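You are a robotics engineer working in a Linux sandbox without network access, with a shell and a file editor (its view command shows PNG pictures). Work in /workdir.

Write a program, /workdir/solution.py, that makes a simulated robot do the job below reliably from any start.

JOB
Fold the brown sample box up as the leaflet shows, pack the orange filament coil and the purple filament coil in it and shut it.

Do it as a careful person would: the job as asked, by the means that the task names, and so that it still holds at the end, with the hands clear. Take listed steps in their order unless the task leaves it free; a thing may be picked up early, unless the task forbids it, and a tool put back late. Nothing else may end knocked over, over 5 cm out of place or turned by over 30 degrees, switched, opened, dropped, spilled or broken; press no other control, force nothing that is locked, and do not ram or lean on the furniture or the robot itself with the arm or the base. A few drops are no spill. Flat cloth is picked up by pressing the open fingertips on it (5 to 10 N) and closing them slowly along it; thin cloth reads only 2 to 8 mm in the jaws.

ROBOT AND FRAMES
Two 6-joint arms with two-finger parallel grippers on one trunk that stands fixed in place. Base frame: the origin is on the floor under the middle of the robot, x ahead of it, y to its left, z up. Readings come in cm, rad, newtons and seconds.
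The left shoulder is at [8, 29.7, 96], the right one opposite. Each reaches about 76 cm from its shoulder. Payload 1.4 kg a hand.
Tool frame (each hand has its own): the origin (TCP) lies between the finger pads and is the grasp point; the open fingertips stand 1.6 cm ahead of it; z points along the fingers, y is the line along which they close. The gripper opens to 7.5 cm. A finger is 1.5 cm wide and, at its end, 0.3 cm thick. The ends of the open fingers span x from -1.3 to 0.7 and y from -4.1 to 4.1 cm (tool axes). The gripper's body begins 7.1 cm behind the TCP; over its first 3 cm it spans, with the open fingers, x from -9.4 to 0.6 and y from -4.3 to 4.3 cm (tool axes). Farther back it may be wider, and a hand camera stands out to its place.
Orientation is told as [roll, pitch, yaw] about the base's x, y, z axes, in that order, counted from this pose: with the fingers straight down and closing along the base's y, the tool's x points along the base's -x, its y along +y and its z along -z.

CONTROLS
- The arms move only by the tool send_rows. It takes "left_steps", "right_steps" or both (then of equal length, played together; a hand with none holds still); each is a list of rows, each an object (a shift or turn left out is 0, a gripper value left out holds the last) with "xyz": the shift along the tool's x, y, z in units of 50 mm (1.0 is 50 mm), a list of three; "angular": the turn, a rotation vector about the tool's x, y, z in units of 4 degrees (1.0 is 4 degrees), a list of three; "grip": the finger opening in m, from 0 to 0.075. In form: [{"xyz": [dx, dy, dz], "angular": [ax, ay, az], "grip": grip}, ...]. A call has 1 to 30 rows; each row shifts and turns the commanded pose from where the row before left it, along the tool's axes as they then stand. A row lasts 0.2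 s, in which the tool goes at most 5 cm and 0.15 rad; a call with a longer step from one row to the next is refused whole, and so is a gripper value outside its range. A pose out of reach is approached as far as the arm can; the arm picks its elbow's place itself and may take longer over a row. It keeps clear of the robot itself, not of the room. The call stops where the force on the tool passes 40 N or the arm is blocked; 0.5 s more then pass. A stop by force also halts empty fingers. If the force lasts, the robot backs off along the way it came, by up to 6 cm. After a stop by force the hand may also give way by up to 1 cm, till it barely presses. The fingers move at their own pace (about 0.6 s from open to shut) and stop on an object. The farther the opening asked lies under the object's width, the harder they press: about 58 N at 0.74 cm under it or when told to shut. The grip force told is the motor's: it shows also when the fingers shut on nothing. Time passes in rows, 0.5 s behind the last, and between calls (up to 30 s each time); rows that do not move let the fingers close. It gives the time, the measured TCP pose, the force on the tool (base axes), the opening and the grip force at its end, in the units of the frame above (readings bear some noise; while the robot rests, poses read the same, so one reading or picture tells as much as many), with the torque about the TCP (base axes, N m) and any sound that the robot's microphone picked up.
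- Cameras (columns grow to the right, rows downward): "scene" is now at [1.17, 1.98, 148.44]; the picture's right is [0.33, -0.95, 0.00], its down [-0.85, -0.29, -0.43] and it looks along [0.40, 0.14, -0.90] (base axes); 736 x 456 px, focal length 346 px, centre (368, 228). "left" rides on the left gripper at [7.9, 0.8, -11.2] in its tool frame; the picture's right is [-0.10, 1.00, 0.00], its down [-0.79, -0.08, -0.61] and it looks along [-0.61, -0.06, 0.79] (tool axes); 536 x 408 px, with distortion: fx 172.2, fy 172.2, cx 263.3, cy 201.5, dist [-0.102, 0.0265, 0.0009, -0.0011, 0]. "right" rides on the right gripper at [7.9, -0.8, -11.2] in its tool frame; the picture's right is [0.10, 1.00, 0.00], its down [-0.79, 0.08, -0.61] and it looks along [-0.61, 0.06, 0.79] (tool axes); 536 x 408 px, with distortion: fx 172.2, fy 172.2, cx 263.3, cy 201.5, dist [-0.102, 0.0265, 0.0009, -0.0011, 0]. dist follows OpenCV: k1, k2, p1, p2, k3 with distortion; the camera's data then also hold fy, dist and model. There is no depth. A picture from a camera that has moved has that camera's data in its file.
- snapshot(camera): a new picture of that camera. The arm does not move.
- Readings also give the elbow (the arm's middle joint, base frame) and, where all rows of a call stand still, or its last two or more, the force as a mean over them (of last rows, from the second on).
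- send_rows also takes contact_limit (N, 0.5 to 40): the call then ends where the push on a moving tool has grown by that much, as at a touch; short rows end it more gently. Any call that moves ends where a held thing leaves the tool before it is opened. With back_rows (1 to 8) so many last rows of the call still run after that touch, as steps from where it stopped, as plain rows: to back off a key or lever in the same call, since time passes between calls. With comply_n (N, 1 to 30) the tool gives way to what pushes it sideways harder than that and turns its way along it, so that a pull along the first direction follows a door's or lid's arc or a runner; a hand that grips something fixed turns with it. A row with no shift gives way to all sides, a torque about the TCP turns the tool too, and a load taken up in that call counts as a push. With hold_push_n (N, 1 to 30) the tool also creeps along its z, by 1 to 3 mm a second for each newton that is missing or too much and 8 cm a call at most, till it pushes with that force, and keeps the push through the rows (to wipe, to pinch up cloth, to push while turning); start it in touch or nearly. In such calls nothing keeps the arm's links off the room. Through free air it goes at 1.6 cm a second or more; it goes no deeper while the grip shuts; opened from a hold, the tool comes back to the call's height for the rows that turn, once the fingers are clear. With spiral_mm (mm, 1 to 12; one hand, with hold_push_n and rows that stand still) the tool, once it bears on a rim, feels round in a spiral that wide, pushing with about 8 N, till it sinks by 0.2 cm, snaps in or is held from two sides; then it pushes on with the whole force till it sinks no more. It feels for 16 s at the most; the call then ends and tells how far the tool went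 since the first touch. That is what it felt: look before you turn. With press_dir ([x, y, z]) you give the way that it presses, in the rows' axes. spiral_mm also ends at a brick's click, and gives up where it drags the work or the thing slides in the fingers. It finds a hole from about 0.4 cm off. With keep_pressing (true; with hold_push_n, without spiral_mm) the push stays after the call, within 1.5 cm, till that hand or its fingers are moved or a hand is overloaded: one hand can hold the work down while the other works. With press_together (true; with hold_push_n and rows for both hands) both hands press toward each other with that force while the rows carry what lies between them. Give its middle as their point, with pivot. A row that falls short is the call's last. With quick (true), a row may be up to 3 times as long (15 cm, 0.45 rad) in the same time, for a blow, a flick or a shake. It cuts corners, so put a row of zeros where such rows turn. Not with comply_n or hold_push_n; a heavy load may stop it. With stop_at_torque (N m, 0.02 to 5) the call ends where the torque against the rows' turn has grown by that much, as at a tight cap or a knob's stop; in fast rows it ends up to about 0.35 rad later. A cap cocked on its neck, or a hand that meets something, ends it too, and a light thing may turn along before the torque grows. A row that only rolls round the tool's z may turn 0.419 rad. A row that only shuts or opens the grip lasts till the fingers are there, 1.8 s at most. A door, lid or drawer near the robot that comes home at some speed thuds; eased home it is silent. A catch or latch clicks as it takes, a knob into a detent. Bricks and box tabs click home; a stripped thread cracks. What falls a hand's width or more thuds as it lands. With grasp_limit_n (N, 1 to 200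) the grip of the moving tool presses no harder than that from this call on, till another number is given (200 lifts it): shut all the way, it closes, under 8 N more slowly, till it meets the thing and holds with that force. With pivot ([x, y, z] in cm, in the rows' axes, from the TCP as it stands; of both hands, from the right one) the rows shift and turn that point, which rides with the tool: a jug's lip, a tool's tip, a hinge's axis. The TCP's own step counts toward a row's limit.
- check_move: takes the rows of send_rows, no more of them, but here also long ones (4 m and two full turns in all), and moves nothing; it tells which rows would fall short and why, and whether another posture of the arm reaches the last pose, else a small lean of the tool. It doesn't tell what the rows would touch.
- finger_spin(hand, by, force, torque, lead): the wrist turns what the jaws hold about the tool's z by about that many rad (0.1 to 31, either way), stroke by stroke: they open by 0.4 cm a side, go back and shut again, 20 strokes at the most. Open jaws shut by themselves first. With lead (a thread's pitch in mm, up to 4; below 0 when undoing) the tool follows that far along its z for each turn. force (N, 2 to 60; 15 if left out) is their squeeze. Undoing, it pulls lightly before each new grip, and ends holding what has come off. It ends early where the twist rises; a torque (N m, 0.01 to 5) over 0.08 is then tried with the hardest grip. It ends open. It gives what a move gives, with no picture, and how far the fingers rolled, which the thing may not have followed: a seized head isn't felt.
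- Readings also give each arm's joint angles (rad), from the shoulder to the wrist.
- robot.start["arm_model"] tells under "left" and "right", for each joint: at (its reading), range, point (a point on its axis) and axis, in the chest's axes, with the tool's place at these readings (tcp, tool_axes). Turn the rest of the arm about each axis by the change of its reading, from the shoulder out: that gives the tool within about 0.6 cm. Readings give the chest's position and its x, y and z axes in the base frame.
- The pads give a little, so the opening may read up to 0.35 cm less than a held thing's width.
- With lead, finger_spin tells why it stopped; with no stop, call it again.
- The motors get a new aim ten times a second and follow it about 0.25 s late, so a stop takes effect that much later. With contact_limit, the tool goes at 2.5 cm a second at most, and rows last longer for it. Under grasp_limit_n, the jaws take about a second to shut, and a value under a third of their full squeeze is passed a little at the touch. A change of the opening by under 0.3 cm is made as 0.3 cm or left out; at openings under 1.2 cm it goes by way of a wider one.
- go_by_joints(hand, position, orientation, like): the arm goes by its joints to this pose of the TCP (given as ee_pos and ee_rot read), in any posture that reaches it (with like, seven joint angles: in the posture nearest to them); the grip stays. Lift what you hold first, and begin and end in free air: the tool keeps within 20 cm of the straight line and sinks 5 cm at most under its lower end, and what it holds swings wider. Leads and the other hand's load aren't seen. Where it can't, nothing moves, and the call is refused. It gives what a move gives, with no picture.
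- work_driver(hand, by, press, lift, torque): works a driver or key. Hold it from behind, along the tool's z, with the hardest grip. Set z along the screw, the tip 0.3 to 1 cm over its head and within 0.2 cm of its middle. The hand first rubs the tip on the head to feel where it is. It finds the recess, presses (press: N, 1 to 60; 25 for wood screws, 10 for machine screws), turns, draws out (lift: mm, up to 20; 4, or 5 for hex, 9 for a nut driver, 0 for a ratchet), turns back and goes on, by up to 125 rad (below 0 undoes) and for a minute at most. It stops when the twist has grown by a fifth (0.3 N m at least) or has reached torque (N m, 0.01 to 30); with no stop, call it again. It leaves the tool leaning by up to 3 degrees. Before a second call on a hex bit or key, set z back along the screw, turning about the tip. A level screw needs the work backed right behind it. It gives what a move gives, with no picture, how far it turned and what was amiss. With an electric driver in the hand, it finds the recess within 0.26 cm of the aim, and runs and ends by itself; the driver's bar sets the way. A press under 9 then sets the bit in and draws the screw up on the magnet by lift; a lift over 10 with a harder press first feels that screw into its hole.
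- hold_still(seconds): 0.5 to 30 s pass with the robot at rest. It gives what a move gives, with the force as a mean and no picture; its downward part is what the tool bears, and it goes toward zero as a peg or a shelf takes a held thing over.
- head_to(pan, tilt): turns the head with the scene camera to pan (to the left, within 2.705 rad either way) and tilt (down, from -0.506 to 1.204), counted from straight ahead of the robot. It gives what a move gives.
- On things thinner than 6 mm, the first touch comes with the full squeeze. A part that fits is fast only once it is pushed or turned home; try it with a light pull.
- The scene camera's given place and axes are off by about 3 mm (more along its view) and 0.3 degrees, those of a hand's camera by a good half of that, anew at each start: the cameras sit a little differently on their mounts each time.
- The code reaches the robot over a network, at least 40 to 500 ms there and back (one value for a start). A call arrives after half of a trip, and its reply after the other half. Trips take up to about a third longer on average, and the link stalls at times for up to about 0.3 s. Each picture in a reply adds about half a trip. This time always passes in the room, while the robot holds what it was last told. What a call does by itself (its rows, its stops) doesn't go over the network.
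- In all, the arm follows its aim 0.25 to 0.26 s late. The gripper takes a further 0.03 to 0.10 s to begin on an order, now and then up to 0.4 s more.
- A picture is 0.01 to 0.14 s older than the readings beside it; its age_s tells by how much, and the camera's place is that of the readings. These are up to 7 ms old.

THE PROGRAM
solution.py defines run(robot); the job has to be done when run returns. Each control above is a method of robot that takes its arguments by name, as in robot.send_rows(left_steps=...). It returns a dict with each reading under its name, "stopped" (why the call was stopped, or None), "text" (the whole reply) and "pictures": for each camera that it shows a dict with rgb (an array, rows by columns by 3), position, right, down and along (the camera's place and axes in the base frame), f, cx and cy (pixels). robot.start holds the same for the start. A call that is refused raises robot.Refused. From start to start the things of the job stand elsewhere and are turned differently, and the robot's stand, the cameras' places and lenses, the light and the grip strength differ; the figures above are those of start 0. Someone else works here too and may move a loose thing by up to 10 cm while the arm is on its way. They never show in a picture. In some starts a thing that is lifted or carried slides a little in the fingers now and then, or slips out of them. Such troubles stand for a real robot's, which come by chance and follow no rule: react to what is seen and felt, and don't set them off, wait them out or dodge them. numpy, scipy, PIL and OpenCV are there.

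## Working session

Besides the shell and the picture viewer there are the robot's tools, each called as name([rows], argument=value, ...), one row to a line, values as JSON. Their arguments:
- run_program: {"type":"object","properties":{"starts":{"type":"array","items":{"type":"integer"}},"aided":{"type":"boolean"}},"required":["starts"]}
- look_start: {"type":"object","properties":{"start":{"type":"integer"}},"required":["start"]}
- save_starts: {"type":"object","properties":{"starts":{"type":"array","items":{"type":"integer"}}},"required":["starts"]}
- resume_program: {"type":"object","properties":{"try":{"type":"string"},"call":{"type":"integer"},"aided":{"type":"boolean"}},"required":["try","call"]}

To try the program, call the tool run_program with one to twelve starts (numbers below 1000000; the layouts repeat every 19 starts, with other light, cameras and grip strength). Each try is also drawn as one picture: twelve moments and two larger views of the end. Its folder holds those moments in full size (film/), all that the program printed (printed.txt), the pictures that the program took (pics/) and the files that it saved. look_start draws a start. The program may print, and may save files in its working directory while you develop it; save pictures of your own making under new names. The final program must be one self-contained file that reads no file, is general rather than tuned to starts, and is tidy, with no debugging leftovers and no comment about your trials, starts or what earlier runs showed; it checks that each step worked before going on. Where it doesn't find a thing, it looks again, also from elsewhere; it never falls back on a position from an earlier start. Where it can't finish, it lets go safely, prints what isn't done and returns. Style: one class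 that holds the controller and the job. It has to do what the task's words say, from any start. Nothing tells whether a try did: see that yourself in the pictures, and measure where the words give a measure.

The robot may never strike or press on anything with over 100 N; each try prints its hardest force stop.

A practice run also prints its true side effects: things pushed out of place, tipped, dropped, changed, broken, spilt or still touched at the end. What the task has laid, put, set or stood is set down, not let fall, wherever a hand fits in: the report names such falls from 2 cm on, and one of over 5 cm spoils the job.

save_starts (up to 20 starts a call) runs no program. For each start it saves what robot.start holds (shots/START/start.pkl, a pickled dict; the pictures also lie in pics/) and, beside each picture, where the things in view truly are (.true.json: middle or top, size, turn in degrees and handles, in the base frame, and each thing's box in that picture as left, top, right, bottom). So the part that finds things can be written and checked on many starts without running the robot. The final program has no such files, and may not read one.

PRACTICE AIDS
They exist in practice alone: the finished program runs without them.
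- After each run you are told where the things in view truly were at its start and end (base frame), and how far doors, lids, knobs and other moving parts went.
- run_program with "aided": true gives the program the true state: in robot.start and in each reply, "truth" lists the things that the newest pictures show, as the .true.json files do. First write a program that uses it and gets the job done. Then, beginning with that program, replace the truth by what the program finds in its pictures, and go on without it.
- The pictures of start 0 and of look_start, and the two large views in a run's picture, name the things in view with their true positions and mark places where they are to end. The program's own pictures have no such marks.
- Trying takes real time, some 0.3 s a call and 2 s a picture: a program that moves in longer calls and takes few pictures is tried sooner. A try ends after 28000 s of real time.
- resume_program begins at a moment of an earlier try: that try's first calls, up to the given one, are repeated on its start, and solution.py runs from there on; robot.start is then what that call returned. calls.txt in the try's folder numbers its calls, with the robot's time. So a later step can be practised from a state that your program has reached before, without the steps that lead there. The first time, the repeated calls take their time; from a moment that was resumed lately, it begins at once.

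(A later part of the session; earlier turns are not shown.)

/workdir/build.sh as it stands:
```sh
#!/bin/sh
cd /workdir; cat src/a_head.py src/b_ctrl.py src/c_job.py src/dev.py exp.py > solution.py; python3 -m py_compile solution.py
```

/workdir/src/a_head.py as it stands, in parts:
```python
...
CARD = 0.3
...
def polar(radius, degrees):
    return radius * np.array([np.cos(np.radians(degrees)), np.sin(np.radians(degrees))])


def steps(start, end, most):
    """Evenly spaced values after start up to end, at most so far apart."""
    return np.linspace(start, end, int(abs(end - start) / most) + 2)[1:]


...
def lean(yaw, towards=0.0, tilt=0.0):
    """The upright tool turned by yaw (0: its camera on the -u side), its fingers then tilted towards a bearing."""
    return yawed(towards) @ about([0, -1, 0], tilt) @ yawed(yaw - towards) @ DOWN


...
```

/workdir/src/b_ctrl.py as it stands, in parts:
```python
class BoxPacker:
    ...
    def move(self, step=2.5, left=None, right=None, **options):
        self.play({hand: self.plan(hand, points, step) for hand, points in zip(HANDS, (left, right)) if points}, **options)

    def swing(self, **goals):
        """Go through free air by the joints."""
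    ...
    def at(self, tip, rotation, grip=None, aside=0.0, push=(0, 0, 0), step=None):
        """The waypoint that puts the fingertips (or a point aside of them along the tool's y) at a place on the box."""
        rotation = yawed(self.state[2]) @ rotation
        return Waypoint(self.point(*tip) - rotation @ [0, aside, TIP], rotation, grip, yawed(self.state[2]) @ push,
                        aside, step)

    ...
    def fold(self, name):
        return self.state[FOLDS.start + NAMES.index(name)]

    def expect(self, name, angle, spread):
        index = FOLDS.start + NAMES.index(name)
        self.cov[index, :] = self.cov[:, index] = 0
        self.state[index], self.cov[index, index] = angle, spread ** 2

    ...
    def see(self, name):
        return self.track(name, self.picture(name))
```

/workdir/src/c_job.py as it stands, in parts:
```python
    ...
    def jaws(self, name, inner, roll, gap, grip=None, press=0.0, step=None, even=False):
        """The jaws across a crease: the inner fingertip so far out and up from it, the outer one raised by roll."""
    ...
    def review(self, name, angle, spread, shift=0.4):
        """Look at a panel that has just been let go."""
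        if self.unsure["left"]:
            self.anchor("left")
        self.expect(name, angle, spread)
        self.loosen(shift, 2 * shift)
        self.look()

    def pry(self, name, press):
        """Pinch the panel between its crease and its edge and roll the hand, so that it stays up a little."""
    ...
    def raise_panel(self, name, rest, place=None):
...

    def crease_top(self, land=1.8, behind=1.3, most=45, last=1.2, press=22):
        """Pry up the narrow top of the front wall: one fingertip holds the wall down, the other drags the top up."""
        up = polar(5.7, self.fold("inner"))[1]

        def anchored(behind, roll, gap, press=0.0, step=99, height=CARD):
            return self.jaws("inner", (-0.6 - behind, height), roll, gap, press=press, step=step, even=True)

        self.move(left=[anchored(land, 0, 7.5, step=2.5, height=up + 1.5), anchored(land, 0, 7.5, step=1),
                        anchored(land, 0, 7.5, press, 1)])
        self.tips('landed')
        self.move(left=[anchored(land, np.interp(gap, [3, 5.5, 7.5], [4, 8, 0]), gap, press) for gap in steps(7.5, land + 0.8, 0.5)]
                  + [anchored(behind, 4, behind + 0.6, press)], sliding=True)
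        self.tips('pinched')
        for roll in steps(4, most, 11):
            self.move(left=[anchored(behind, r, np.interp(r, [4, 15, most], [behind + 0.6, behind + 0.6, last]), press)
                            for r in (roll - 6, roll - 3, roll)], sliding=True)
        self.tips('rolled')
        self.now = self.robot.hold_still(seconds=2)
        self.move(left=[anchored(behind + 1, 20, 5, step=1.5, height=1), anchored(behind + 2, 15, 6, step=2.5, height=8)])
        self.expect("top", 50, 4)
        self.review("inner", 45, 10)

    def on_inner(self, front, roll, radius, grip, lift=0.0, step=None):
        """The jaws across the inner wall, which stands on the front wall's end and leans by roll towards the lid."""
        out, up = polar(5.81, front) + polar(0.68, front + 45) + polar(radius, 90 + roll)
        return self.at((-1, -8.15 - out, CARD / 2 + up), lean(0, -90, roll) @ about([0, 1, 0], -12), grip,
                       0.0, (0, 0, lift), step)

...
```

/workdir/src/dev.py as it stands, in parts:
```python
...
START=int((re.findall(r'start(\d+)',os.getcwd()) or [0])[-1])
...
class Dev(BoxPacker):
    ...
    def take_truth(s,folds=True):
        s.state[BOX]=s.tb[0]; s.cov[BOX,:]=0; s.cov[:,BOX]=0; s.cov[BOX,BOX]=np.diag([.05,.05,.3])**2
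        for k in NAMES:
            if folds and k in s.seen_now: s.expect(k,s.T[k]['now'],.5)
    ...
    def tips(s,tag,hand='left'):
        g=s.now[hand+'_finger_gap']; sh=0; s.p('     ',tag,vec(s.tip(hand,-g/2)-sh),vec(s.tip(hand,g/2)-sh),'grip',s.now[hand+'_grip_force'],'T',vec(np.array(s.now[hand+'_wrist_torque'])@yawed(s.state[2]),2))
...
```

```bash
cd /workdir && for s in 16 35; do python3 tr.py 027_start$s 7 60; echo ====; done; python3 tr.py 027_start54 20 60; python3 tr.py 027_start73 18 60;  python3 tr.py 027_start12 18 60 | head -12; python3 tr.py 027_start31 15 60 | head -8
```

```text
#7 see l 0.82 err(0.0,0.0,0.0)
#8 L(-1.7,-17.7,8.8) d(-0.3,0.1,0.3) F(-7,8,-1) g7.5
#9 L(-2.0,-13.6,4.0) d(-0.2,0.1,-0.2) F(-1,1,0) g7.5
#10 see l 0.66 err(0.0,0.0,0.0)
#11 L(-2.0,-13.3,0.3) d(0.2,-0.4,0.2) F(1,0,3) g7.5
#12 L(-2.0,-14.2,0.3) d(0.1,0.5,-0.4) F(1,-6,15) g5.1 top=5 inner=42
#13 L(-2.0,-13.6,5.5) d(0.1,-0.8,0) F(-4,6,1) g7.5 top=0 inner=15
#14 see l 0.68 err(-0.4,-0.1,0.2)
#15 L(-2.0,-13.2,0.3) d(0.2,-0.5,0.1) F(0,0,3) g7.5
#16 L(-2.0,-14.2,0.3) d(-0.1,0.8,-0.5) F(-1,-2,18) g4.8 top=12 inner=71
#17 L(-2.0,-13.6,5.5) d(0,-0.6,-0.1) F(-4,6,0) g7.5 top=0 inner=33
#18 see l 0.65 err(-0.4,-0.1,0.0)
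#19 L(-2.0,-11.5,9.0) d(-0.1,0.5,-0.1) F(5,-5,2) g7.5
#20 L(-2.0,-14.4,3.4) d(-0.1,0.3,-1.4) F(5,-7,0) g0.2 top=11 inner=76 box(38.2,18.6,14.9)
clamped (-2.1,-14.4,2.0) (-2.1,-14.2,2.0) grip 42.5 T (0.14,0.14,0.15)
#21 L(-2.0,-14.1,3.4) d(-0.1,0.6,-1.3) F(4,-7,-1) g0.2 inner=79 box(38.0,19.1,14.8)
clamp rolled (-2.1,-13.8,2.2) (-2.1,-13.6,2.2) grip 42.0 T (0.18,0.03,0.12)
#23 L(-2.0,-13.1,6.0) d(-0.3,0.4,-0.4) F(-1,0,-3) g7.5 MISS 3.6 top=0 inner=43 box(39.7,18.1,12.0)
#24 see l 0.67 err(-0.2,-0.2,0.6)
#25 L(-2.0,-15.9,0.3) d(-0.1,0,-0.4) F(-2,-1,25) g7.5
landed (-2.1,-19.6,-0.1) (-2.1,-12.2,-0.1) grip 0.1 T (0.88,0.20,0.04)
#26 L(-2.0,-13.6,0.4) d(-0.1,0.1,-0.3) F(-4,-1,21) g2.0 top=12 inner=82
pinched (-2.1,-14.5,0.2) (-2.0,-12.5,0.1) grip 11.6 T (0.23,0.03,-0.04)
#27 L(-2.0,-13.5,0.5) d(-0.2,0.2,-0.3) F(1,-4,20) g2.0 top=22
#28 L(-2.0,-13.4,0.6) d(-0.5,0.4,-0.4) F(0,-5,20) g1.8 top=31
#29 L(-2.0,-13.2,0.7) d(-0.6,0.4,-0.5) F(-1,-6,21) g1.5 inner=90
#30 L(-2.0,-13.1,0.7) d(-0.6,-0.1,-0.6) F(-1,-6,25) g1.0 top=18 inner=111
rolled (-2.6,-13.5,0.4) (-2.6,-12.8,-0.3) grip 0.1 T (0.01,0.08,0.06)
#32 L(-2.0,-13.6,8.8) d(0,-0.3,0) F(0,0,-2) g6.0 top=14 inner=66 box(39.9,19.0,11.1)
#33 see l 0.53 err(-0.4,-0.4,0.3) top:47/14 inner:32/66
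====
#7 see l 0.80 err(0.0,0.0,0.0)
#8 L(-1.7,-17.7,8.8) d(-0.3,0.3,0.2) F(-6,8,-1) g7.5
#9 L(-2.0,-13.6,4.0) d(-0.1,0,-0.2) F(0,0,0) g7.5
#10 see l 0.66 err(0.0,0.0,0.0)
#11 L(-2.0,-13.3,0.3) d(0.3,-0.3,0.1) F(1,0,3) g7.5
#12 L(-2.0,-14.2,0.3) d(0.2,0.5,-0.5) F(0,-7,15) g5.1 top=5 inner=42 box(38.9,18.6,14.4)
#13 L(-2.0,-13.6,5.5) d(0.1,-0.5,0.1) F(-5,6,0) g7.5 top=0 inner=15
#14 see l 0.67 err(-0.1,-0.3,0.1)
#15 L(-2.0,-13.2,0.3) d(0.1,-0.4,0) F(0,0,2) g7.5
TEXT stopped in row 11 (left hand): the held thing left the tool; CMD=MEAS
#17 L(-2.0,-14.2,0.3) d(-0.2,0.6,-0.7) F(1,-4,17) g4.7 top=6 inner=71
#18 L(-2.0,-13.6,5.5) d(-0.1,-0.4,-0.2) F(-5,6,-1) g7.5 top=0 inner=34
#20 see l 0.63 err(0.0,-0.4,0.1)
#21 L(-2.0,-11.5,9.0) d(-0.3,0.4,0.1) F(3,-3,0) g7.5
#22 L(-2.0,-14.4,3.4) d(0.3,-0.6,0.1) F(5,-7,4) g0.2 top=8 inner=82
clamped (-1.7,-15.3,3.6) (-1.7,-15.0,3.6) grip 32.4 T (0.16,0.21,0.06)
#23 L(-2.0,-14.1,3.4) d(0.2,-0.5,0.1) F(3,-6,4) g0.2 inner=87
clamp rolled (-1.8,-14.9,3.5) (-1.8,-14.6,3.5) grip 32.4 T (0.18,0.03,0.11)
#25 L(-2.0,-13.1,6.0) d(-0.4,0.4,-0.5) F(0,-1,-2) g7.5 MISS 3.7 top=0 inner=48 box(40.2,18.7,11.1)
#26 see l 0.63 err(-0.1,-0.1,0.6)
#27 L(-2.0,-15.9,0.3) d(0,0,-0.6) F(-1,-4,25) g7.5
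landed (-2.0,-19.6,-0.3) (-2.0,-12.1,-0.3) grip 0.1 T (0.82,0.23,-0.03)
#28 L(-2.0,-13.6,0.4) d(0,0,-0.5) F(-2,-2,19) g2.1 top=9 inner=84
pinched (-2.0,-14.6,-0.1) (-2.0,-12.6,-0.2) grip 6.9 T (0.11,0.08,0.02)
#29 L(-2.0,-13.5,0.5) d(-0.1,0.2,-0.5) F(1,-5,19) g2.0 top=14 inner=90
#30 L(-2.0,-13.3,0.6) d(-0.3,0.4,-0.6) F(0,-6,20) g1.7 top=17 inner=103
#31 L(-2.0,-13.1,0.6) d(-0.4,0.2,-0.7) F(-1,-7,18) g1.1 top=13 inner=122
rolled (-2.4,-13.4,0.2) (-2.4,-12.4,-0.3) grip 6.0 T (0.08,0.16,0.14)
#33 L(-2.0,-13.6,8.8) d(0.1,-0.1,0) F(1,0,-2) g6.0 top=4 inner=67 box(39.8,20.5,10.2)
#34 see l 0.41 err(0.1,-1.6,0.6) top:49/4 inner:37/67
====
#20 see l 0.66 err(0.0,-0.3,0.1)
#21 L(-2.0,-11.5,9.0) d(0.4,-0.2,-0.1) F(5,-6,1) g7.5
#22 L(-2.0,-14.4,3.5) d(0.1,-0.4,-0.6) F(4,-7,2) g0.2 top=9 inner=81
clamped (-1.9,-15.1,2.8) (-1.9,-14.9,2.8) grip 58.7 T (0.15,0.01,0.14)
#23 L(-2.0,-14.1,3.4) d(0,-0.2,-0.6) F(3,-6,1) g0.2 inner=86
clamp rolled (-2.0,-14.6,2.9) (-2.0,-14.4,2.9) grip 59.2 T (0.11,-0.17,0.10)
#25 L(-2.0,-13.1,6.0) d(-0.3,0.4,-0.5) F(-1,0,-4) g7.5 MISS 3.4 top=0 inner=47 box(40.3,17.6,11.1)
#26 see l 0.67 err(-0.1,-0.1,0.6)
#27 L(-2.0,-15.5,0.3) d(0.1,-0.1,-0.3) F(-1,-3,25) g7.4
landed (-1.9,-19.3,0) (-1.9,-11.8,0) grip 0.0 T (0.89,0.25,0.08)
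#28 L(-2.0,-13.3,0.4) d(0.1,0.1,-0.3) F(-3,0,22) g2.5 top=9 inner=85
pinched (-1.9,-14.5,0.2) (-1.9,-12.0,0.1) grip 8.0 T (0.11,0,-0.07)
#29 L(-2.0,-13.3,0.6) d(-0.1,0.3,-0.3) F(0,-5,21) g2.5 top=14 inner=89
#30 L(-2.0,-13.1,0.7) d(-0.3,0.5,-0.4) F(1,-6,21) g2.2 inner=103
#31 L(-2.0,-12.9,0.8) d(-0.4,0.6,-0.5) F(1,-5,20) g1.9 inner=116
#32 L(-2.0,-12.7,0.9) d(-0.6,0.6,-0.8) F(-2,-2,27) g1.7 top=8 inner=126
rolled (-2.6,-12.8,0.7) (-2.6,-11.5,-0.4) grip 0.1 T (0.10,0.05,0.12)
#34 L(-2.0,-13.1,8.8) d(0.2,-0.2,0.1) F(0,1,-0) g6.0 top=3 inner=70 box(40.2,18.3,11.3)
#35 see l 0.61 err(-0.1,-0.3,0.0) top:46/3 inner:27/70
#18 see l 0.64 err(-0.1,-0.1,0.3)
#19 L(-2.0,-11.5,9.0) d(-0.3,0.6,0) F(6,-6,0) g7.5
#20 L(-2.0,-14.4,3.5) d(0.2,-0.3,0.5) F(3,-5,6) g0.2 top=8 inner=82
clamped (-1.8,-15.0,4.0) (-1.8,-14.8,4.0) grip 58.9 T (0.14,-0.18,0.10)
#21 L(-2.0,-14.1,3.5) d(0.1,-0.4,0.5) F(4,-5,5) g0.2 inner=88
clamp rolled (-1.9,-14.7,4.0) (-1.9,-14.5,3.9) grip 59.0 T (0.18,-0.09,0.07)
#23 L(-2.0,-13.1,6.0) d(-0.3,0.3,-0.5) F(-1,1,-2) g7.5 MISS 3.4 top=0 inner=48 box(40.0,18.2,12.1)
#24 see l 0.65 err(-0.1,0.0,0.6)
#25 L(-2.0,-16.2,0.3) d(-0.1,0,-0.3) F(2,-3,24) g7.5
landed (-2.1,-19.9,0) (-2.0,-12.4,0) grip 0.1 T (0.84,0.23,-0.01)
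#26 L(-2.0,-13.7,0.4) d(0.2,-0.2,-0.2) F(-1,-3,21) g1.5 top=8 inner=79 box(40.1,18.7,12.0)
pinched (-1.8,-14.7,0.2) (-1.8,-13.2,0.1) grip 0.1 T (0.23,0.05,0.02)
#27 L(-2.0,-13.7,0.5) d(0,0,-0.3) F(0,-5,21) g1.5 inner=87
#28 L(-2.0,-13.4,0.5) d(-0.1,0.3,-0.3) F(0,-5,21) g1.1 inner=102
#29 L(-2.0,-13.2,0.5) d(-0.2,0.2,-0.3) F(0,-6,21) g0.8 top=13 inner=112
rolled (-2.2,-13.3,0.4) (-2.2,-12.6,-0.1) grip 4.0 T (0.12,0.12,0.16)
#31 L(-2.0,-13.9,8.8) d(0,-0.1,-0.1) F(0,1,-2) g6.0 top=0 inner=62 box(39.5,20.2,12.0)
#32 see l 0.41 err(0.1,-1.6,0.3) top:48/0 inner:32/62
#18 see l 0.65 err(-0.2,-0.1,0.1)
#19 L(-2.0,-11.5,9.0) d(-0.2,0.5,0) F(5,-4,0) g7.5
#20 L(-2.0,-14.4,3.6) d(0.3,-0.4,-0.1) F(6,-6,3) g0.2 top=10 inner=80
clamped (-1.7,-15.1,3.5) (-1.7,-14.8,3.5) grip 23.7 T (0.16,0.10,0.06)
#21 L(-2.0,-14.1,3.6) d(0.3,-0.4,-0.1) F(5,-4,2) g0.2 inner=86
clamp rolled (-1.7,-14.7,3.5) (-1.7,-14.5,3.5) grip 24.0 T (0.13,-0.15,0.08)
#23 L(-2.0,-13.1,6.0) d(-0.2,0.3,-0.3) F(-1,-1,-3) g7.5 MISS 1.0 top=0 inner=46 box(37.0,13.9,-5.3)
#24 see l 0.71 err(-0.1,0.0,0.3)
#25 L(-2.0,-15.9,0.3) d(0,0.3,-0.5) F(-3,-4,31) g7.5
landed (-2.1,-19.3,-0.4) (-2.0,-11.9,-0.1) grip 0.1 T (1.10,0.08,0.09)
TEXT stopped in row 2 (left hand): the force on the tool passed its limit at 40 N (the readings are from after the stop); CMD=MEAS
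#26 L(-1.9,-15.7,0.3) d(0,0,0) F(-1,0,4) g6.5
#15 L(-2.0,-13.2,0.3) d(0.2,-0.4,0.2) F(1,1,6) g7.5
#16 L(-2.0,-14.2,0.3) d(0.5,0.1,-0.2) F(-1,-4,19) g4.9 inner=62
#17 L(-2.0,-13.6,5.5) d(-0.1,-0.4,0) F(-6,6,0) g7.5 inner=28
#18 see l 0.70 err(-0.2,0.0,0.0)
#19 L(-2.0,-11.5,9.0) d(-0.2,0.3,0) F(6,-4,0) g7.5
TEXT stopped in row 12 (left hand): the force on the tool passed its limit at 40 N (the readings are from after the stop); CMD=MEAS
#20 L(-1.7,-17.5,2.7) d(0,0,0) F(1,-2,3) g1.8 inner=48
Traceback (most recent call last):
```

```bash
cd /workdir && python3 - <<'E'
s=open('src/c_job.py').read()
a=s.index('    def crease_top(self'); b=s.index('    def on_inner(self')
s=s[:a]+'''    def crease_top(self, behind=1.4, squeeze=14, most=45, press=20):
        """Pry up the narrow top of the front wall: one fingertip holds the wall down, the other drags the top up."""
        up = polar(5.7, self.fold("inner"))[1]

        def anchored(behind, roll, gap, press=0.0, step=99, height=CARD, grip=None):
            return self.jaws("inner", (-0.6 - behind, height), roll, gap, grip, press, step, True)

        self.move(left=[anchored(behind, 0, 7.5, step=2.5, height=up + 1.5), anchored(behind, 0, 7.5, step=1),
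                        anchored(behind, 0, 7.5, press - 4, 1)])
        self.tips('landed')
        self.move(left=[anchored(behind, np.interp(gap, [3, 5.5, 7.5], [0, 10, 0]), gap, press - 4) for gap in steps(7.5, behind + 1.2, 0.5)], sliding=True)
        self.move(left=[anchored(behind, 0, behind + 0.7, press, grip=0)] * 5, sliding=True, grasp_limit_n=squeeze)
        self.tips('pinched')
        for roll in steps(0, most, 12):
            self.move(left=[anchored(behind, r, polar(behind, r)[0] + 0.7, press, grip=0) for r in (roll - 8, roll - 4, roll)], sliding=True)
            self.tips('rolled')
        self.now = self.robot.hold_still(seconds=2)
        self.move(left=[anchored(behind + 1, 20, 5, step=1.5, height=1), anchored(behind + 2, 15, 6, step=2.5, height=8)], grasp_limit_n=200)
        self.expect("top", 40, 4)
        self.review("inner", 45, 10)

'''+s[b:]
open('src/c_job.py','w').write(s)
E
cat > exp.py <<'E'
def calib(d):
    for k in range(2):
        d.swing(left=d.at((-3,12+3*k,10-4*k),lean(-10-40*k,-30,15+20*k),0)); d.see('left')
def experiment(d):
    P={16:(1.4,14,45,20),35:(1.4,20,45,20),54:(1.2,17,55,20),73:(1.8,14,55,18),12:(1.0,25,45,18),31:(1.4,30,35,20)}[START]
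    d.take_truth(); d.swing(right=d.at((-8,-45,22),lean(0),0)); calib(d)
    d.raise_panel('inner',26)
    if d.fold('inner')<42: d.pry('inner',17)
    d.crease_top(*P)
E
./build.sh
```

```text
(no output)
```

run_program(starts=[16,35,54,73,12,31], aided=true)

```text
start 16: the program ran to its end; ended at 72 s after 33 calls; force stops 0; side effects: none; picture: runs/028_start16/film.png
truly, at the start (base frame, cm): brown sample box middle [38.9, 18.0, 74.1], turned 15.0 degrees; orange filament coil middle [33.9, -20.4, 74.8], turned -92.0 degrees; brown sample box inside top [38.9, 18.2, 74.3], turned 15.0 degrees; purple filament coil middle [50.0, -16.6, 74.8], turned 62.0 degrees; brown sample box left side middle [28.7, 15.3, 74.1], turned to -0.0 degrees (shut 90.0, open 0.0); brown sample box left front ear middle [31.5, 4.9, 74.1], turned to -0.0 degrees (shut 90.0, open 0.0); brown sample box left back ear middle [26.0, 25.7, 74.1], turned to 0.0 degrees (shut 90.0, open 0.0); brown sample box front wall middle [41.7, 7.3, 74.1], turned to -0.0 degrees (shut 90.0, open 0.0); brown sample box back wall middle [36.1, 28.7, 74.1], turned to -0.0 degrees (shut 90.0, open 0.0); brown sample box wall top middle [42.6, 4.2, 74.1], turned to -0.0 degrees (shut 90.0, open 0.0); brown sample box inner wall middle [43.4, 1.1, 74.1], turned to -0.0 degrees (shut 90.0, open 0.0); brown sample box right side middle [49.1, 20.7, 74.1], turned to -0.0 degrees (shut 90.0, open 0.0); brown sample box right front ear middle [51.9, 10.3, 74.1], turned to -0.0 degrees (shut 90.0, open 0.0); brown sample box right back ear middle [46.4, 31.1, 74.1], turned to 0.0 degrees (shut 90.0, open 0.0); brown sample box left lid wing middle [24.2, 36.9, 74.1], turned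 to 0.0 degrees (shut 90.0, open 0.0); brown sample box lid middle [33.4, 38.9, 74.1], turned to -0.0 degrees (shut 90.0, open 0.0)
truly, at the end (base frame, cm): brown sample box middle [38.7, 20.2, 74.2], turned 14.0 degrees; orange filament coil middle [33.9, -20.4, 74.8], turned -92.0 degrees; brown sample box inside top [38.7, 20.4, 74.3], turned 14.0 degrees; purple filament coil middle [50.0, -16.6, 74.8], turned 62.0 degrees; brown sample box inner wall middle [42.6, 5.1, 77.0], turned to 55.7 degrees (shut 90.0, open 0.0); brown sample box wall top middle [42.3, 6.4, 74.2], turned to 14.4 degrees (shut 90.0, open 0.0); brown sample box front wall middle [41.5, 9.5, 74.2], turned to -0.3 degrees (shut 90.0, open 0.0); brown sample box left front ear middle [31.2, 7.2, 74.2], turned to 0.2 degrees (shut 90.0, open 0.0); brown sample box right front ear middle [51.6, 12.4, 74.2], turned to 0.2 degrees (shut 90.0, open 0.0); brown sample box left side middle [28.5, 17.6, 74.2], turned to 0.1 degrees (shut 90.0, open 0.0); brown sample box right side middle [48.9, 22.9, 74.2], turned to 0.2 degrees (shut 90.0, open 0.0); brown sample box back wall middle [35.9, 31.0, 74.2], turned to 0.1 degrees (shut 90.0, open 0.0); brown sample box left back ear middle [25.8, 28.0, 74.2], turned to 0.1 degrees (shut 90.0, open 0.0); brown sample box right back ear middle [46.2, 33.3, 74.2], turned to 0.1 degrees (shut 90.0, open 0.0); brown sample box lid middle [33.3, 41.2, 74.1], turned to 0.0 degrees (shut 90.0, open 0.0); brown sample box left lid wing middle [24.1, 39.1, 74.2], turned to 0.0 degrees (shut 90.0, open 0.0)
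truly, parts that move: brown sample box left side turns from 90 (shut) to 0 (open) degrees: -0 at the start, -0 to 0.1 on the way, 0.1 at the end; brown sample box left front ear turns from 90 (shut) to 0 (open) degrees: -0 at the start, -0 to 0.2 on the way, 0.2 at the end; brown sample box left back ear turns from 90 (shut) to 0 (open) degrees: 0 at the start, 0 to 0.1 on the way, 0.1 at the end; brown sample box front wall turns from 90 (shut) to 0 (open) degrees: -0 at the start, -0.3 to -0 on the way, -0.3 at the end; brown sample box back wall turns from 90 (shut) to 0 (open) degrees: -0 at the start, -0.1 to 0.1 on the way, 0.1 at the end; brown sample box wall top turns from 90 (shut) to 0 (open) degrees: -0 at the start, -0.5 to 33.5 on the way, 14.4 at the end; brown sample box inner wall turns from 90 (shut) to 0 (open) degrees: -0 at the start, -0 to 101.1 on the way, 55.7 at the end; brown sample box right side turns from 90 (shut) to 0 (open) degrees: -0 at the start, -0 to 0.2 on the way, 0.2 at the end

start 35: the program ran to its end; ended at 85 s after 39 calls; force stops 0; side effects: none; picture: runs/028_start35/film.png
truly, at the start (base frame, cm): brown sample box middle [38.9, 18.0, 74.1], turned 15.0 degrees; orange filament coil middle [33.9, -20.4, 74.8], turned -92.0 degrees; brown sample box inside top [38.9, 18.2, 74.3], turned 15.0 degrees; purple filament coil middle [50.0, -16.6, 74.8], turned 62.0 degrees; brown sample box left side middle [28.7, 15.3, 74.1], turned to -0.0 degrees (shut 90.0, open 0.0); brown sample box back wall middle [36.1, 28.7, 74.1], turned to -0.0 degrees (shut 90.0, open 0.0); brown sample box left back ear middle [26.0, 25.7, 74.1], turned to 0.0 degrees (shut 90.0, open 0.0); brown sample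 box right side middle [49.1, 20.7, 74.1], turned to -0.0 degrees (shut 90.0, open 0.0); brown sample box front wall middle [41.7, 7.3, 74.1], turned to -0.0 degrees (shut 90.0, open 0.0); brown sample box left front ear middle [31.5, 4.9, 74.1], turned to -0.0 degrees (shut 90.0, open 0.0); brown sample box right back ear middle [46.4, 31.1, 74.1], turned to 0.0 degrees (shut 90.0, open 0.0); brown sample box lid middle [33.4, 38.9, 74.1], turned to -0.0 degrees (shut 90.0, open 0.0); brown sample box left lid wing middle [24.2, 36.9, 74.1], turned to 0.0 degrees (shut 90.0, open 0.0); brown sample box wall top middle [42.6, 4.2, 74.1], turned to -0.0 degrees (shut 90.0, open 0.0); brown sample box right front ear middle [51.9, 10.3, 74.1], turned to -0.0 degrees (shut 90.0, open 0.0); brown sample box inner wall middle [43.4, 1.1, 74.1], turned to -0.0 degrees (shut 90.0, open 0.0)
truly, at the end (base frame, cm): brown sample box middle [39.0, 20.3, 74.1], turned 15.0 degrees; orange filament coil middle [33.9, -20.4, 74.8], turned -92.0 degrees; brown sample box inside top [38.9, 20.5, 74.3], turned 15.0 degrees; purple filament coil middle [50.0, -16.6, 74.8], turned 62.0 degrees; brown sample box inner wall middle [42.8, 5.4, 77.2], turned to 42.9 degrees (shut 90.0, open 0.0); brown sample box wall top middle [42.5, 6.5, 74.3], turned to 29.4 degrees (shut 90.0, open 0.0); brown sample box front wall middle [41.7, 9.6, 74.2], turned to 0.0 degrees (shut 90.0, open 0.0); brown sample box left front ear middle [31.5, 7.3, 74.2], turned to 0.2 degrees (shut 90.0, open 0.0); brown sample box right front ear middle [51.9, 12.6, 74.2], turned to 0.2 degrees (shut 90.0, open 0.0); brown sample box left side middle [28.7, 17.7, 74.2], turned to 0.2 degrees (shut 90.0,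 open 0.0); brown sample box right side middle [49.2, 23.0, 74.2], turned to 0.2 degrees (shut 90.0, open 0.0); brown sample box back wall middle [36.2, 31.0, 74.1], turned to 0.0 degrees (shut 90.0, open 0.0); brown sample box left back ear middle [26.1, 28.1, 74.2], turned to 0.0 degrees (shut 90.0, open 0.0); brown sample box right back ear middle [46.5, 33.4, 74.2], turned to -0.0 degrees (shut 90.0, open 0.0); brown sample box lid middle [33.5, 41.3, 74.1], turned to -0.0 degrees (shut 90.0, open 0.0); brown sample box left lid wing middle [24.3, 39.2, 74.2], turned to 0.0 degrees (shut 90.0, open 0.0)
truly, parts that move: brown sample box left side turns from 90 (shut) to 0 (open) degrees: -0 at the start, -0 to 0.2 on the way, 0.2 at the end; brown sample box back wall turns from 90 (shut) to 0 (open) degrees: -0 at the start, -0.1 to -0 on the way, 0 at the end; brown sample box left back ear turns from 90 (shut) to 0 (open) degrees: 0 at the start, 0 to 0 on the way, 0 at the end; brown sample box right side turns from 90 (shut) to 0 (open) degrees: -0 at the start, -0 to 0.2 on the way, 0.2 at the end; brown sample box front wall turns from 90 (shut) to 0 (open) degrees: -0 at the start, -0.3 to -0 on the way, 0 at the end; brown sample box left front ear turns from 90 (shut) to 0 (open) degrees: -0 at the start, -0 to 0.2 on the way, 0.2 at the end; brown sample box right back ear turns from 90 (shut) to 0 (open) degrees: 0 at the start, 0 to 0 on the way, -0 at the end; brown sample box lid turns from 90 (shut) to 0 (open) degrees: -0 at the start, -0 to 0.1 on the way, -0 at the end

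start 54: the program ran to its end; ended at 73 s after 34 calls; force stops 0; side effects: none; picture: runs/028_start54/film.png
truly, at the start (base frame, cm): brown sample box middle [38.9, 18.0, 74.1], turned 15.0 degrees; orange filament coil middle [33.9, -20.5, 74.8], turned -92.0 degrees; brown sample box inside top [38.9, 18.2, 74.3], turned 15.0 degrees; purple filament coil middle [50.0, -16.6, 74.8], turned 62.0 degrees; brown sample box left side middle [28.7, 15.3, 74.1], turned to -0.0 degrees (shut 90.0, open 0.0); brown sample box back wall middle [36.1, 28.7, 74.1], turned to -0.0 degrees (shut 90.0, open 0.0); brown sample box left back ear middle [26.0, 25.7, 74.1], turned to 0.0 degrees (shut 90.0, open 0.0); brown sample box right side middle [49.1, 20.7, 74.1], turned to -0.0 degrees (shut 90.0, open 0.0); brown sample box front wall middle [41.8, 7.3, 74.1], turned to -0.0 degrees (shut 90.0, open 0.0); brown sample box left front ear middle [31.5, 4.9, 74.1], turned to -0.0 degrees (shut 90.0, open 0.0); brown sample box right back ear middle [46.4, 31.1, 74.1], turned to 0.0 degrees (shut 90.0, open 0.0); brown sample box lid middle [33.4, 38.9, 74.1], turned to -0.0 degrees (shut 90.0, open 0.0); brown sample box left lid wing middle [24.2, 36.9, 74.1], turned to 0.0 degrees (shut 90.0, open 0.0); brown sample box wall top middle [42.6, 4.2, 74.1], turned to -0.0 degrees (shut 90.0, open 0.0); brown sample box right front ear middle [51.9, 10.3, 74.1], turned to -0.0 degrees (shut 90.0, open 0.0); brown sample box right lid wing middle [42.5, 41.7, 74.1], turned to 0.0 degrees (shut 90.0, open 0.0)
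truly, at the end (base frame, cm): brown sample box middle [38.9, 19.2, 74.2], turned 15.0 degrees; orange filament coil middle [33.9, -20.5, 74.8], turned -92.0 degrees; brown sample box inside top [38.9, 19.4, 74.3], turned 15.0 degrees; purple filament coil middle [50.0, -16.6, 74.8], turned 62.0 degrees; brown sample box inner wall middle [42.8, 4.6, 77.3], turned to 53.0 degrees (shut 90.0, open 0.0); brown sample box wall top middle [42.6, 5.4, 74.3], turned to 25.5 degrees (shut 90.0, open 0.0); brown sample box front wall middle [41.8, 8.5, 74.2], turned to -0.1 degrees (shut 90.0, open 0.0); brown sample box left front ear middle [31.5, 6.1, 74.2], turned to 0.3 degrees (shut 90.0, open 0.0); brown sample box right front ear middle [51.9, 11.6, 74.2], turned to 0.2 degrees (shut 90.0, open 0.0); brown sample box left side middle [28.7, 16.5, 74.2], turned to 0.1 degrees (shut 90.0, open 0.0); brown sample box right side middle [49.1, 22.0, 74.2], turned to 0.1 degrees (shut 90.0, open 0.0); brown sample box back wall middle [36.1, 30.0, 74.1], turned to 0.0 degrees (shut 90.0, open 0.0); brown sample box left back ear middle [26.0, 26.9, 74.2], turned to 0.0 degrees (shut 90.0, open 0.0); brown sample box right back ear middle [46.3, 32.4, 74.2], turned to 0.0 degrees (shut 90.0, open 0.0); brown sample box lid middle [33.4, 40.1, 74.1], turned to -0.0 degrees (shut 90.0, open 0.0); brown sample box left lid wing middle [24.1, 38.0, 74.2], turned to 0.0 degrees (shut 90.0, open 0.0)
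truly, parts that move: brown sample box left side turns from 90 (shut) to 0 (open) degrees: -0 at the start, -0 to 0.1 on the way, 0.1 at the end; brown sample box back wall turns from 90 (shut) to 0 (open) degrees: -0 at the start, -0 to 0.1 on the way, 0 at the end; brown sample box left back ear turns from 90 (shut) to 0 (open) degrees: 0 at the start, 0 to 0 on the way, 0 at the end; brown sample box right side turns from 90 (shut) to 0 (open) degrees: -0 at the start, -0 to 0.1 on the way, 0.1 at the end; brown sample box front wall turns from 90 (shut) to 0 (open) degrees: -0 at the start, -0.3 to -0 on the way, -0.1 at the end; brown sample box left front ear turns from 90 (shut) to 0 (open) degrees: -0 at the start, -0 to 0.3 on the way, 0.3 at the end; brown sample box right back ear turns from 90 (shut) to 0 (open) degrees: 0 at the start, 0 to 0 on the way, 0 at the end; brown sample box lid turns from 90 (shut) to 0 (open) degrees: -0 at the start, -0 to -0 on the way, -0 at the end

start 73: the program ran to its end; ended at 71 s after 36 calls; force stops 0; side effects: none; picture: runs/028_start73/film.png
truly, at the start (base frame, cm): brown sample box middle [38.9, 18.0, 74.1], turned 15.0 degrees; orange filament coil middle [33.9, -20.5, 74.8], turned -92.0 degrees; brown sample box inside top [38.9, 18.2, 74.3], turned 15.0 degrees; purple filament coil middle [50.0, -16.6, 74.8], turned 62.0 degrees; brown sample box left side middle [28.7, 15.3, 74.1], turned to -0.0 degrees (shut 90.0, open 0.0); brown sample box back wall middle [36.1, 28.7, 74.1], turned to -0.0 degrees (shut 90.0, open 0.0); brown sample box left back ear middle [26.0, 25.7, 74.1], turned to 0.0 degrees (shut 90.0, open 0.0); brown sample box right side middle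 [49.1, 20.7, 74.1], turned to -0.0 degrees (shut 90.0, open 0.0); brown sample box front wall middle [41.8, 7.3, 74.1], turned to -0.0 degrees (shut 90.0, open 0.0); brown sample box right back ear middle [46.4, 31.1, 74.1], turned to 0.0 degrees (shut 90.0, open 0.0); brown sample box left front ear middle [31.5, 4.9, 74.1], turned to -0.0 degrees (shut 90.0, open 0.0); brown sample box lid middle [33.4, 38.9, 74.1], turned to -0.0 degrees (shut 90.0, open 0.0); brown sample box left lid wing middle [24.2, 36.9, 74.1], turned to 0.0 degrees (shut 90.0, open 0.0); brown sample box wall top middle [42.6, 4.2, 74.1], turned to -0.0 degrees (shut 90.0, open 0.0); brown sample box right front ear middle [51.9, 10.3, 74.1], turned to -0.0 degrees (shut 90.0, open 0.0); brown sample box inner wall middle [43.4, 1.1, 74.1], turned to -0.0 degrees (shut 90.0, open 0.0)
truly, at the end (base frame, cm): brown sample box middle [38.5, 20.3, 74.2], turned 15.0 degrees; orange filament coil middle [33.9, -20.5, 74.8], turned -92.0 degrees; brown sample box inside top [38.5, 20.5, 74.3], turned 15.0 degrees; purple filament coil middle [50.0, -16.6, 74.8], turned 62.0 degrees; brown sample box inner wall middle [42.6, 5.6, 77.2], turned to 58.8 degrees (shut 90.0, open 0.0); brown sample box wall top middle [42.3, 6.5, 74.3], turned to 17.9 degrees (shut 90.0, open 0.0); brown sample box front wall middle [41.5, 9.6, 74.2], turned to -0.1 degrees (shut 90.0, open 0.0); brown sample box left front ear middle [31.2, 7.1, 74.2], turned to 0.2 degrees (shut 90.0, open 0.0); brown sample box right front ear middle [51.6, 12.7, 74.2], turned to 0.1 degrees (shut 90.0, open 0.0); brown sample box left side middle [28.4, 17.5, 74.2], turned to 0.1 degrees (shut 90.0, open 0.0); brown sample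 box right side middle [48.7, 23.1, 74.2], turned to 0.2 degrees (shut 90.0, open 0.0); brown sample box back wall middle [35.6, 31.0, 74.1], turned to 0.0 degrees (shut 90.0, open 0.0); brown sample box left back ear middle [25.5, 27.9, 74.2], turned to 0.1 degrees (shut 90.0, open 0.0); brown sample box right back ear middle [45.8, 33.5, 74.2], turned to 0.0 degrees (shut 90.0, open 0.0); brown sample box lid middle [32.8, 41.1, 74.1], turned to -0.0 degrees (shut 90.0, open 0.0); brown sample box left lid wing middle [23.6, 39.0, 74.2], turned to 0.0 degrees (shut 90.0, open 0.0)
truly, parts that move: brown sample box left side turns from 90 (shut) to 0 (open) degrees: -0 at the start, -0 to 0.1 on the way, 0.1 at the end; brown sample box back wall turns from 90 (shut) to 0 (open) degrees: -0 at the start, -0.1 to -0 on the way, 0 at the end; brown sample box left back ear turns from 90 (shut) to 0 (open) degrees: 0 at the start, 0 to 0.1 on the way, 0.1 at the end; brown sample box right side turns from 90 (shut) to 0 (open) degrees: -0 at the start, -0 to 0.3 on the way, 0.2 at the end; brown sample box front wall turns from 90 (shut) to 0 (open) degrees: -0 at the start, -0.2 to -0 on the way, -0.1 at the end; brown sample box right back ear turns from 90 (shut) to 0 (open) degrees: 0 at the start, 0 to 0.1 on the way, 0 at the end; brown sample box left front ear turns from 90 (shut) to 0 (open) degrees: -0 at the start, -0 to 0.2 on the way, 0.2 at the end; brown sample box lid turns from 90 (shut) to 0 (open) degrees: -0 at the start, -0 to -0 on the way, -0 at the end

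start 12: the program ran to its end; ended at 70 s after 33 calls; force stops 0; side effects: none; picture: runs/028_start12/film.png
truly, at the start (base frame, cm): brown sample box middle [36.4, 14.1, 74.2], turned -5.0 degrees; orange filament coil middle [32.3, -21.4, 74.8], turned 78.0 degrees; brown sample box inside top [36.4, 14.3, 74.3], turned -5.0 degrees; purple filament coil middle [61.8, -16.3, 74.8], turned -154.0 degrees; brown sample box left side middle [25.9, 15.0, 74.2], turned to -0.0 degrees (shut 90.0, open 0.0); brown sample box left front ear middle [25.0, 4.3, 74.2], turned to 0.0 degrees (shut 90.0, open 0.0); brown sample box front wall middle [35.5, 3.1, 74.2], turned to 0.0 degrees (shut 90.0, open 0.0); brown sample box wall top middle [35.2, -0.1, 74.2], turned to -0.0 degrees (shut 90.0, open 0.0); brown sample box inner wall middle [35.0, -3.3, 74.2], turned to -0.0 degrees (shut 90.0, open 0.0); brown sample box left back ear middle [26.8, 25.7, 74.2], turned to -0.0 degrees (shut 90.0, open 0.0); brown sample box back wall middle [37.3, 25.2, 74.2], turned to -0.1 degrees (shut 90.0, open 0.0); brown sample box right side middle [46.9, 13.3, 74.2], turned to -0.0 degrees (shut 90.0, open 0.0); brown sample box right front ear middle [46.0, 2.5, 74.2], turned to 0.0 degrees (shut 90.0, open 0.0); brown sample box right back ear middle [47.8, 24.0, 74.2], turned to -0.0 degrees (shut 90.0, open 0.0); brown sample box lid middle [38.2, 35.7, 74.2], turned to 0.0 degrees (shut 90.0, open 0.0); brown sample box left lid wing middle [28.8, 36.8, 74.2], turned to -0.0 degrees (shut 90.0, open 0.0)
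truly, at the end (base frame, cm): brown sample box middle [37.1, 14.8, 74.2], turned -4.0 degrees; orange filament coil middle [32.3, -21.4, 74.8], turned 78.0 degrees; brown sample box inside top [37.1, 15.0, 74.3], turned -4.0 degrees; purple filament coil middle [61.8, -16.3, 74.8], turned -154.0 degrees; brown sample box inner wall middle [36.0, -0.5, 77.3], turned to 41.6 degrees (shut 90.0, open 0.0); brown sample box wall top middle [36.1, 0.6, 74.3], turned to 32.3 degrees (shut 90.0, open 0.0); brown sample box front wall middle [36.3, 3.8, 74.2], turned to -0.0 degrees (shut 90.0, open 0.0); brown sample box left front ear middle [25.8, 4.8, 74.2], turned to 0.1 degrees (shut 90.0, open 0.0); brown sample box right front ear middle [46.8, 3.3, 74.2], turned to 0.2 degrees (shut 90.0, open 0.0); brown sample box left side middle [26.5, 15.5, 74.2], turned to 0.2 degrees (shut 90.0, open 0.0); brown sample box right side middle [47.6, 14.1, 74.2], turned to 0.2 degrees (shut 90.0, open 0.0); brown sample box back wall middle [37.8, 25.9, 74.2], turned to -0.0 degrees (shut 90.0, open 0.0); brown sample box left back ear middle [27.3, 26.3, 74.2], turned to 0.1 degrees (shut 90.0, open 0.0); brown sample box right back ear middle [48.3, 24.8, 74.2], turned to 0.1 degrees (shut 90.0, open 0.0); brown sample box lid middle [38.6, 36.4, 74.1], turned to 0.0 degrees (shut 90.0, open 0.0); brown sample box left lid wing middle [29.2, 37.4, 74.2], turned to 0.1 degrees (shut 90.0, open 0.0)
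truly, parts that move: brown sample box left side turns from 90 (shut) to 0 (open) degrees: -0 at the start, -0 to 0.2 on the way, 0.2 at the end; brown sample box left front ear turns from 90 (shut) to 0 (open) degrees: 0 at the start, 0 to 0.1 on the way, 0.1 at the end; brown sample box front wall turns from 90 (shut) to 0 (open) degrees: 0 at the start, -0.2 to 0 on the way, -0 at the end; brown sample box wall top turns from 90 (shut) to 0 (open) degrees: -0 at the start, -0.4 to 62.5 on the way, 32.3 at the end; brown sample box inner wall turns from 90 (shut) to 0 (open) degrees: -0 at the start, -0 to 78.1 on the way, 41.6 at the end; brown sample box left back ear turns from 90 (shut) to 0 (open) degrees: -0 at the start, -0 to 0.1 on the way, 0.1 at the end; brown sample box back wall turns from 90 (shut) to 0 (open) degrees: -0.1 at the start, -0.1 to 0.1 on the way, -0 at the end; brown sample box right side turns from 90 (shut) to 0 (open) degrees: -0 at the start, -0 to 0.2 on the way, 0.2 at the end

start 31: the program ran to its end; ended at 71 s after 32 calls; force stops 0; side effects: none; picture: runs/028_start31/film.png
truly, at the start (base frame, cm): brown sample box middle [36.4, 14.1, 74.2], turned -5.0 degrees; orange filament coil middle [32.3, -21.4, 74.8], turned 78.0 degrees; brown sample box inside top [36.4, 14.3, 74.3], turned -5.0 degrees; purple filament coil middle [61.8, -16.3, 74.8], turned -154.0 degrees; brown sample box left side middle [25.9, 15.0, 74.2], turned to -0.0 degrees (shut 90.0, open 0.0); brown sample box left front ear middle [25.0, 4.3, 74.2], turned to 0.0 degrees (shut 90.0, open 0.0); brown sample box front wall middle [35.5, 3.1, 74.2], turned to 0.0 degrees (shut 90.0, open 0.0); brown sample box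 left back ear middle [26.8, 25.7, 74.2], turned to -0.0 degrees (shut 90.0, open 0.0); brown sample box back wall middle [37.3, 25.2, 74.2], turned to -0.1 degrees (shut 90.0, open 0.0); brown sample box wall top middle [35.2, -0.1, 74.2], turned to -0.0 degrees (shut 90.0, open 0.0); brown sample box right side middle [46.9, 13.3, 74.2], turned to -0.0 degrees (shut 90.0, open 0.0); brown sample box inner wall middle [35.0, -3.3, 74.2], turned to -0.0 degrees (shut 90.0, open 0.0); brown sample box right front ear middle [46.0, 2.5, 74.2], turned to 0.0 degrees (shut 90.0, open 0.0); brown sample box right back ear middle [47.8, 24.0, 74.2], turned to -0.0 degrees (shut 90.0, open 0.0); brown sample box lid middle [38.2, 35.7, 74.2], turned to 0.0 degrees (shut 90.0, open 0.0); brown sample box left lid wing middle [28.8, 36.8, 74.2], turned to -0.0 degrees (shut 90.0, open 0.0)
truly, at the end (base frame, cm): brown sample box middle [36.7, 15.2, 74.2], turned -4.0 degrees; orange filament coil middle [32.3, -21.4, 74.8], turned 78.0 degrees; brown sample box inside top [36.7, 15.4, 74.3], turned -4.0 degrees; purple filament coil middle [61.8, -16.3, 74.8], turned -154.0 degrees; brown sample box inner wall middle [35.5, -0.3, 77.2], turned to 38.8 degrees (shut 90.0, open 0.0); brown sample box wall top middle [35.6, 1.0, 74.3], turned to 30.0 degrees (shut 90.0, open 0.0); brown sample box front wall middle [35.9, 4.2, 74.1], turned to 0.0 degrees (shut 90.0, open 0.0); brown sample box left front ear middle [25.4, 5.3, 74.2], turned to 0.2 degrees (shut 90.0, open 0.0); brown sample box right front ear middle [46.4, 3.7, 74.2], turned to 0.2 degrees (shut 90.0, open 0.0); brown sample box left side middle [26.2, 16.0, 74.2], turned to 0.1 degrees (shut 90.0, open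 0.0); brown sample box right side middle [47.3, 14.4, 74.2], turned to 0.3 degrees (shut 90.0, open 0.0); brown sample box back wall middle [37.6, 26.2, 74.2], turned to -0.0 degrees (shut 90.0, open 0.0); brown sample box left back ear middle [27.0, 26.7, 74.2], turned to 0.1 degrees (shut 90.0, open 0.0); brown sample box right back ear middle [48.1, 25.1, 74.2], turned to 0.0 degrees (shut 90.0, open 0.0); brown sample box lid middle [38.4, 36.8, 74.1], turned to 0.0 degrees (shut 90.0, open 0.0); brown sample box left lid wing middle [29.0, 37.8, 74.2], turned to 0.0 degrees (shut 90.0, open 0.0)
truly, parts that move: brown sample box left side turns from 90 (shut) to 0 (open) degrees: -0 at the start, -0 to 0.1 on the way, 0.1 at the end; brown sample box left front ear turns from 90 (shut) to 0 (open) degrees: 0 at the start, 0 to 0.2 on the way, 0.2 at the end; brown sample box front wall turns from 90 (shut) to 0 (open) degrees: 0 at the start, -0.2 to 0 on the way, 0 at the end; brown sample box left back ear turns from 90 (shut) to 0 (open) degrees: -0 at the start, -0 to 0.1 on the way, 0.1 at the end; brown sample box back wall turns from 90 (shut) to 0 (open) degrees: -0.1 at the start, -0.1 to 0.1 on the way, -0 at the end; brown sample box wall top turns from 90 (shut) to 0 (open) degrees: -0 at the start, -0.6 to 59.6 on the way, 30 at the end; brown sample box right side turns from 90 (shut) to 0 (open) degrees: -0 at the start, -0 to 0.3 on the way, 0.3 at the end; brown sample box inner wall turns from 90 (shut) to 0 (open) degrees: -0 at the start, -0 to 74.9 on the way, 38.8 at the end
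```

```bash
cd /workdir && python3 tr.py 028_start12 22 60;  python3 tr.py 028_start31 22 60; python3 tr.py 028_start35 28 60
```

```text
#22 L(-2.0,-13.6,5.5) d(0,-0.4,0) F(-5,5,0) g7.5 top=0 inner=36
#23 see l 0.68 err(-0.2,0.0,0.0)
#24 L(-2.0,-16.7,0.3) d(0.3,0,-0.1) F(0,-3,19) g7.4
landed (-1.7,-20.4,0.2) (-1.7,-13.0,0.3) grip 0.1 T (0.67,0.15,0.05)
#25 L(-2.0,-14.1,0.3) d(0.2,-0.1,0) F(1,-2,16) g2.2 top=10 inner=70
#26 L(-2.0,-13.8,0.3) d(0.3,-0.2,-0.1) F(1,-4,24) g1.2 inner=78
pinched (-1.7,-14.6,0.2) (-1.7,-13.4,0.2) grip 18.2 T (0.38,0.04,-0.03)
#27 L(-2.0,-13.7,0.5) d(0.4,-0.2,-0.1) F(1,-4,16) g0.6 top=30 inner=71
rolled (-1.7,-14.2,0.5) (-1.7,-13.6,0.3) grip 9.6 T (0.14,0.03,0.09)
#28 L(-2.0,-13.7,0.6) d(0.2,-0.1,-0.2) F(0,-5,16) g0.5 top=40 inner=75
rolled (-1.8,-14.0,0.5) (-1.8,-13.6,0.3) grip 25.4 T (0.22,0.02,0.15)
#29 L(-2.0,-13.6,0.7) d(0.3,0,-0.4) F(1,-6,17) g0.5 top=50
rolled (-1.8,-13.8,0.5) (-1.7,-13.4,0.2) grip 25.7 T (0.10,0.12,0.19)
#30 L(-2.0,-13.4,0.8) d(0.2,-0.1,-0.5) F(-3,-4,23) g0.5 top=62
rolled (-1.8,-13.7,0.5) (-1.8,-13.4,0.2) grip 25.5 T (0.11,-0.18,0.25)
#32 L(-2.0,-13.9,8.8) d(0.1,-0.1,-0.1) F(0,0,-2) g6.0 top=32 inner=42 box(37.1,14.8,-3.8)
#33 see l 0.60 err(-0.3,-0.3,-0.2) top:38/32 inner:36/42
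#22 L(-2.0,-13.6,5.5) d(-0.3,-0.2,0.2) F(-6,6,0) g7.5 top=0 inner=36
#23 see l 0.69 err(-0.2,0.0,0.0)
#24 L(-2.0,-16.3,0.3) d(0.3,0,-0.1) F(-1,-2,19) g7.5
landed (-1.7,-20.0,0.2) (-1.7,-12.6,0.3) grip 0.0 T (0.71,0.07,0.03)
#25 L(-2.0,-13.9,0.3) d(0.3,-0.2,0) F(-4,2,17) g2.6 top=10 inner=71
#26 L(-2.0,-13.6,0.3) d(0.3,-0.5,-0.1) F(0,-3,25) g0.7 top=20
pinched (-1.7,-14.5,0.2) (-1.7,-13.8,0.2) grip 14.7 T (0.34,0.10,-0.05)
#27 L(-2.0,-13.5,0.5) d(0.4,-0.5,-0.1) F(1,-6,18) g0.6 top=33
rolled (-1.7,-14.3,0.4) (-1.7,-13.7,0.3) grip 29.4 T (0.32,0.03,0.17)
#28 L(-2.0,-13.4,0.7) d(0.3,-0.4,-0.3) F(0,-6,18) g0.5 top=45
rolled (-1.7,-14.1,0.5) (-1.7,-13.6,0.3) grip 26.2 T (0.16,-0.03,0.17)
#29 L(-2.0,-13.3,0.8) d(0.2,-0.3,-0.5) F(1,-7,18) g0.5 top=58
rolled (-1.8,-13.8,0.4) (-1.8,-13.4,0.2) grip 29.0 T (0.10,0.08,0.15)
#31 L(-2.0,-13.5,8.8) d(0.1,-0.3,-0.1) F(0,1,-2) g6.0 top=30 inner=39 box(36.7,15.2,-4.5)
#32 see l 0.57 err(-0.2,-0.5,0.2) top:37/30 inner:32/39
#28 L(-2.0,-13.6,5.5) d(-0.3,0.3,0.2) F(-6,8,0) g7.5 top=0 inner=40
#29 see l 0.65 err(-0.1,-0.3,0.3)
#30 L(-2.0,-16.3,0.3) d(0.2,0,-0.4) F(0,-3,19) g7.5
landed (-1.8,-20.0,-0.1) (-1.8,-12.5,-0.1) grip 0.0 T (0.71,0.16,0.06)
#31 L(-2.0,-13.9,0.3) d(0.1,-0.3,-0.4) F(-3,2,15) g2.6 top=8 inner=75 box(39.2,18.5,15.2)
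#32 L(-2.0,-13.6,0.3) d(0.1,-0.2,-0.6) F(1,-3,24) g2.1 inner=82
pinched (-1.8,-14.8,-0.3) (-1.9,-12.8,-0.3) grip 16.5 T (0.28,0.16,-0.07)
#33 L(-2.0,-13.5,0.5) d(0.1,-0.3,-0.4) F(-1,-5,14) g1.4 top=37 inner=67
rolled (-1.9,-14.5,0.3) (-1.9,-13.1,0) grip 7.0 T (0.19,0.03,0.03)
#34 L(-2.0,-13.4,0.7) d(-0.1,-0.3,-0.7) F(0,-8,15) g0.5 inner=77
rolled (-2.1,-13.9,0) (-2.1,-13.5,-0.1) grip 18.4 T (0.10,0.06,0.19)
#35 L(-2.0,-13.3,0.8) d(-0.2,0.1,-0.9) F(1,-9,15) g0.5 top=47 box(39.2,19.0,14.8)
rolled (-2.2,-13.4,0) (-2.2,-13.0,-0.2) grip 18.5 T (0.06,0.09,0.23)
#36 L(-2.0,-13.1,0.9) d(-0.3,0.2,-1.1) F(-1,-5,20) g0.5 top=57
rolled (-2.3,-13.1,-0.1) (-2.3,-12.8,-0.4) grip 18.4 T (0.03,-0.01,0.16)
#38 L(-2.0,-13.5,8.8) d(0.2,-0.1,-0.2) F(1,1,-2) g6.0 top=29 inner=43 box(39.0,20.3,14.5)
#39 see l 0.38 err(0.0,-2.0,1.0) top:40/29
```

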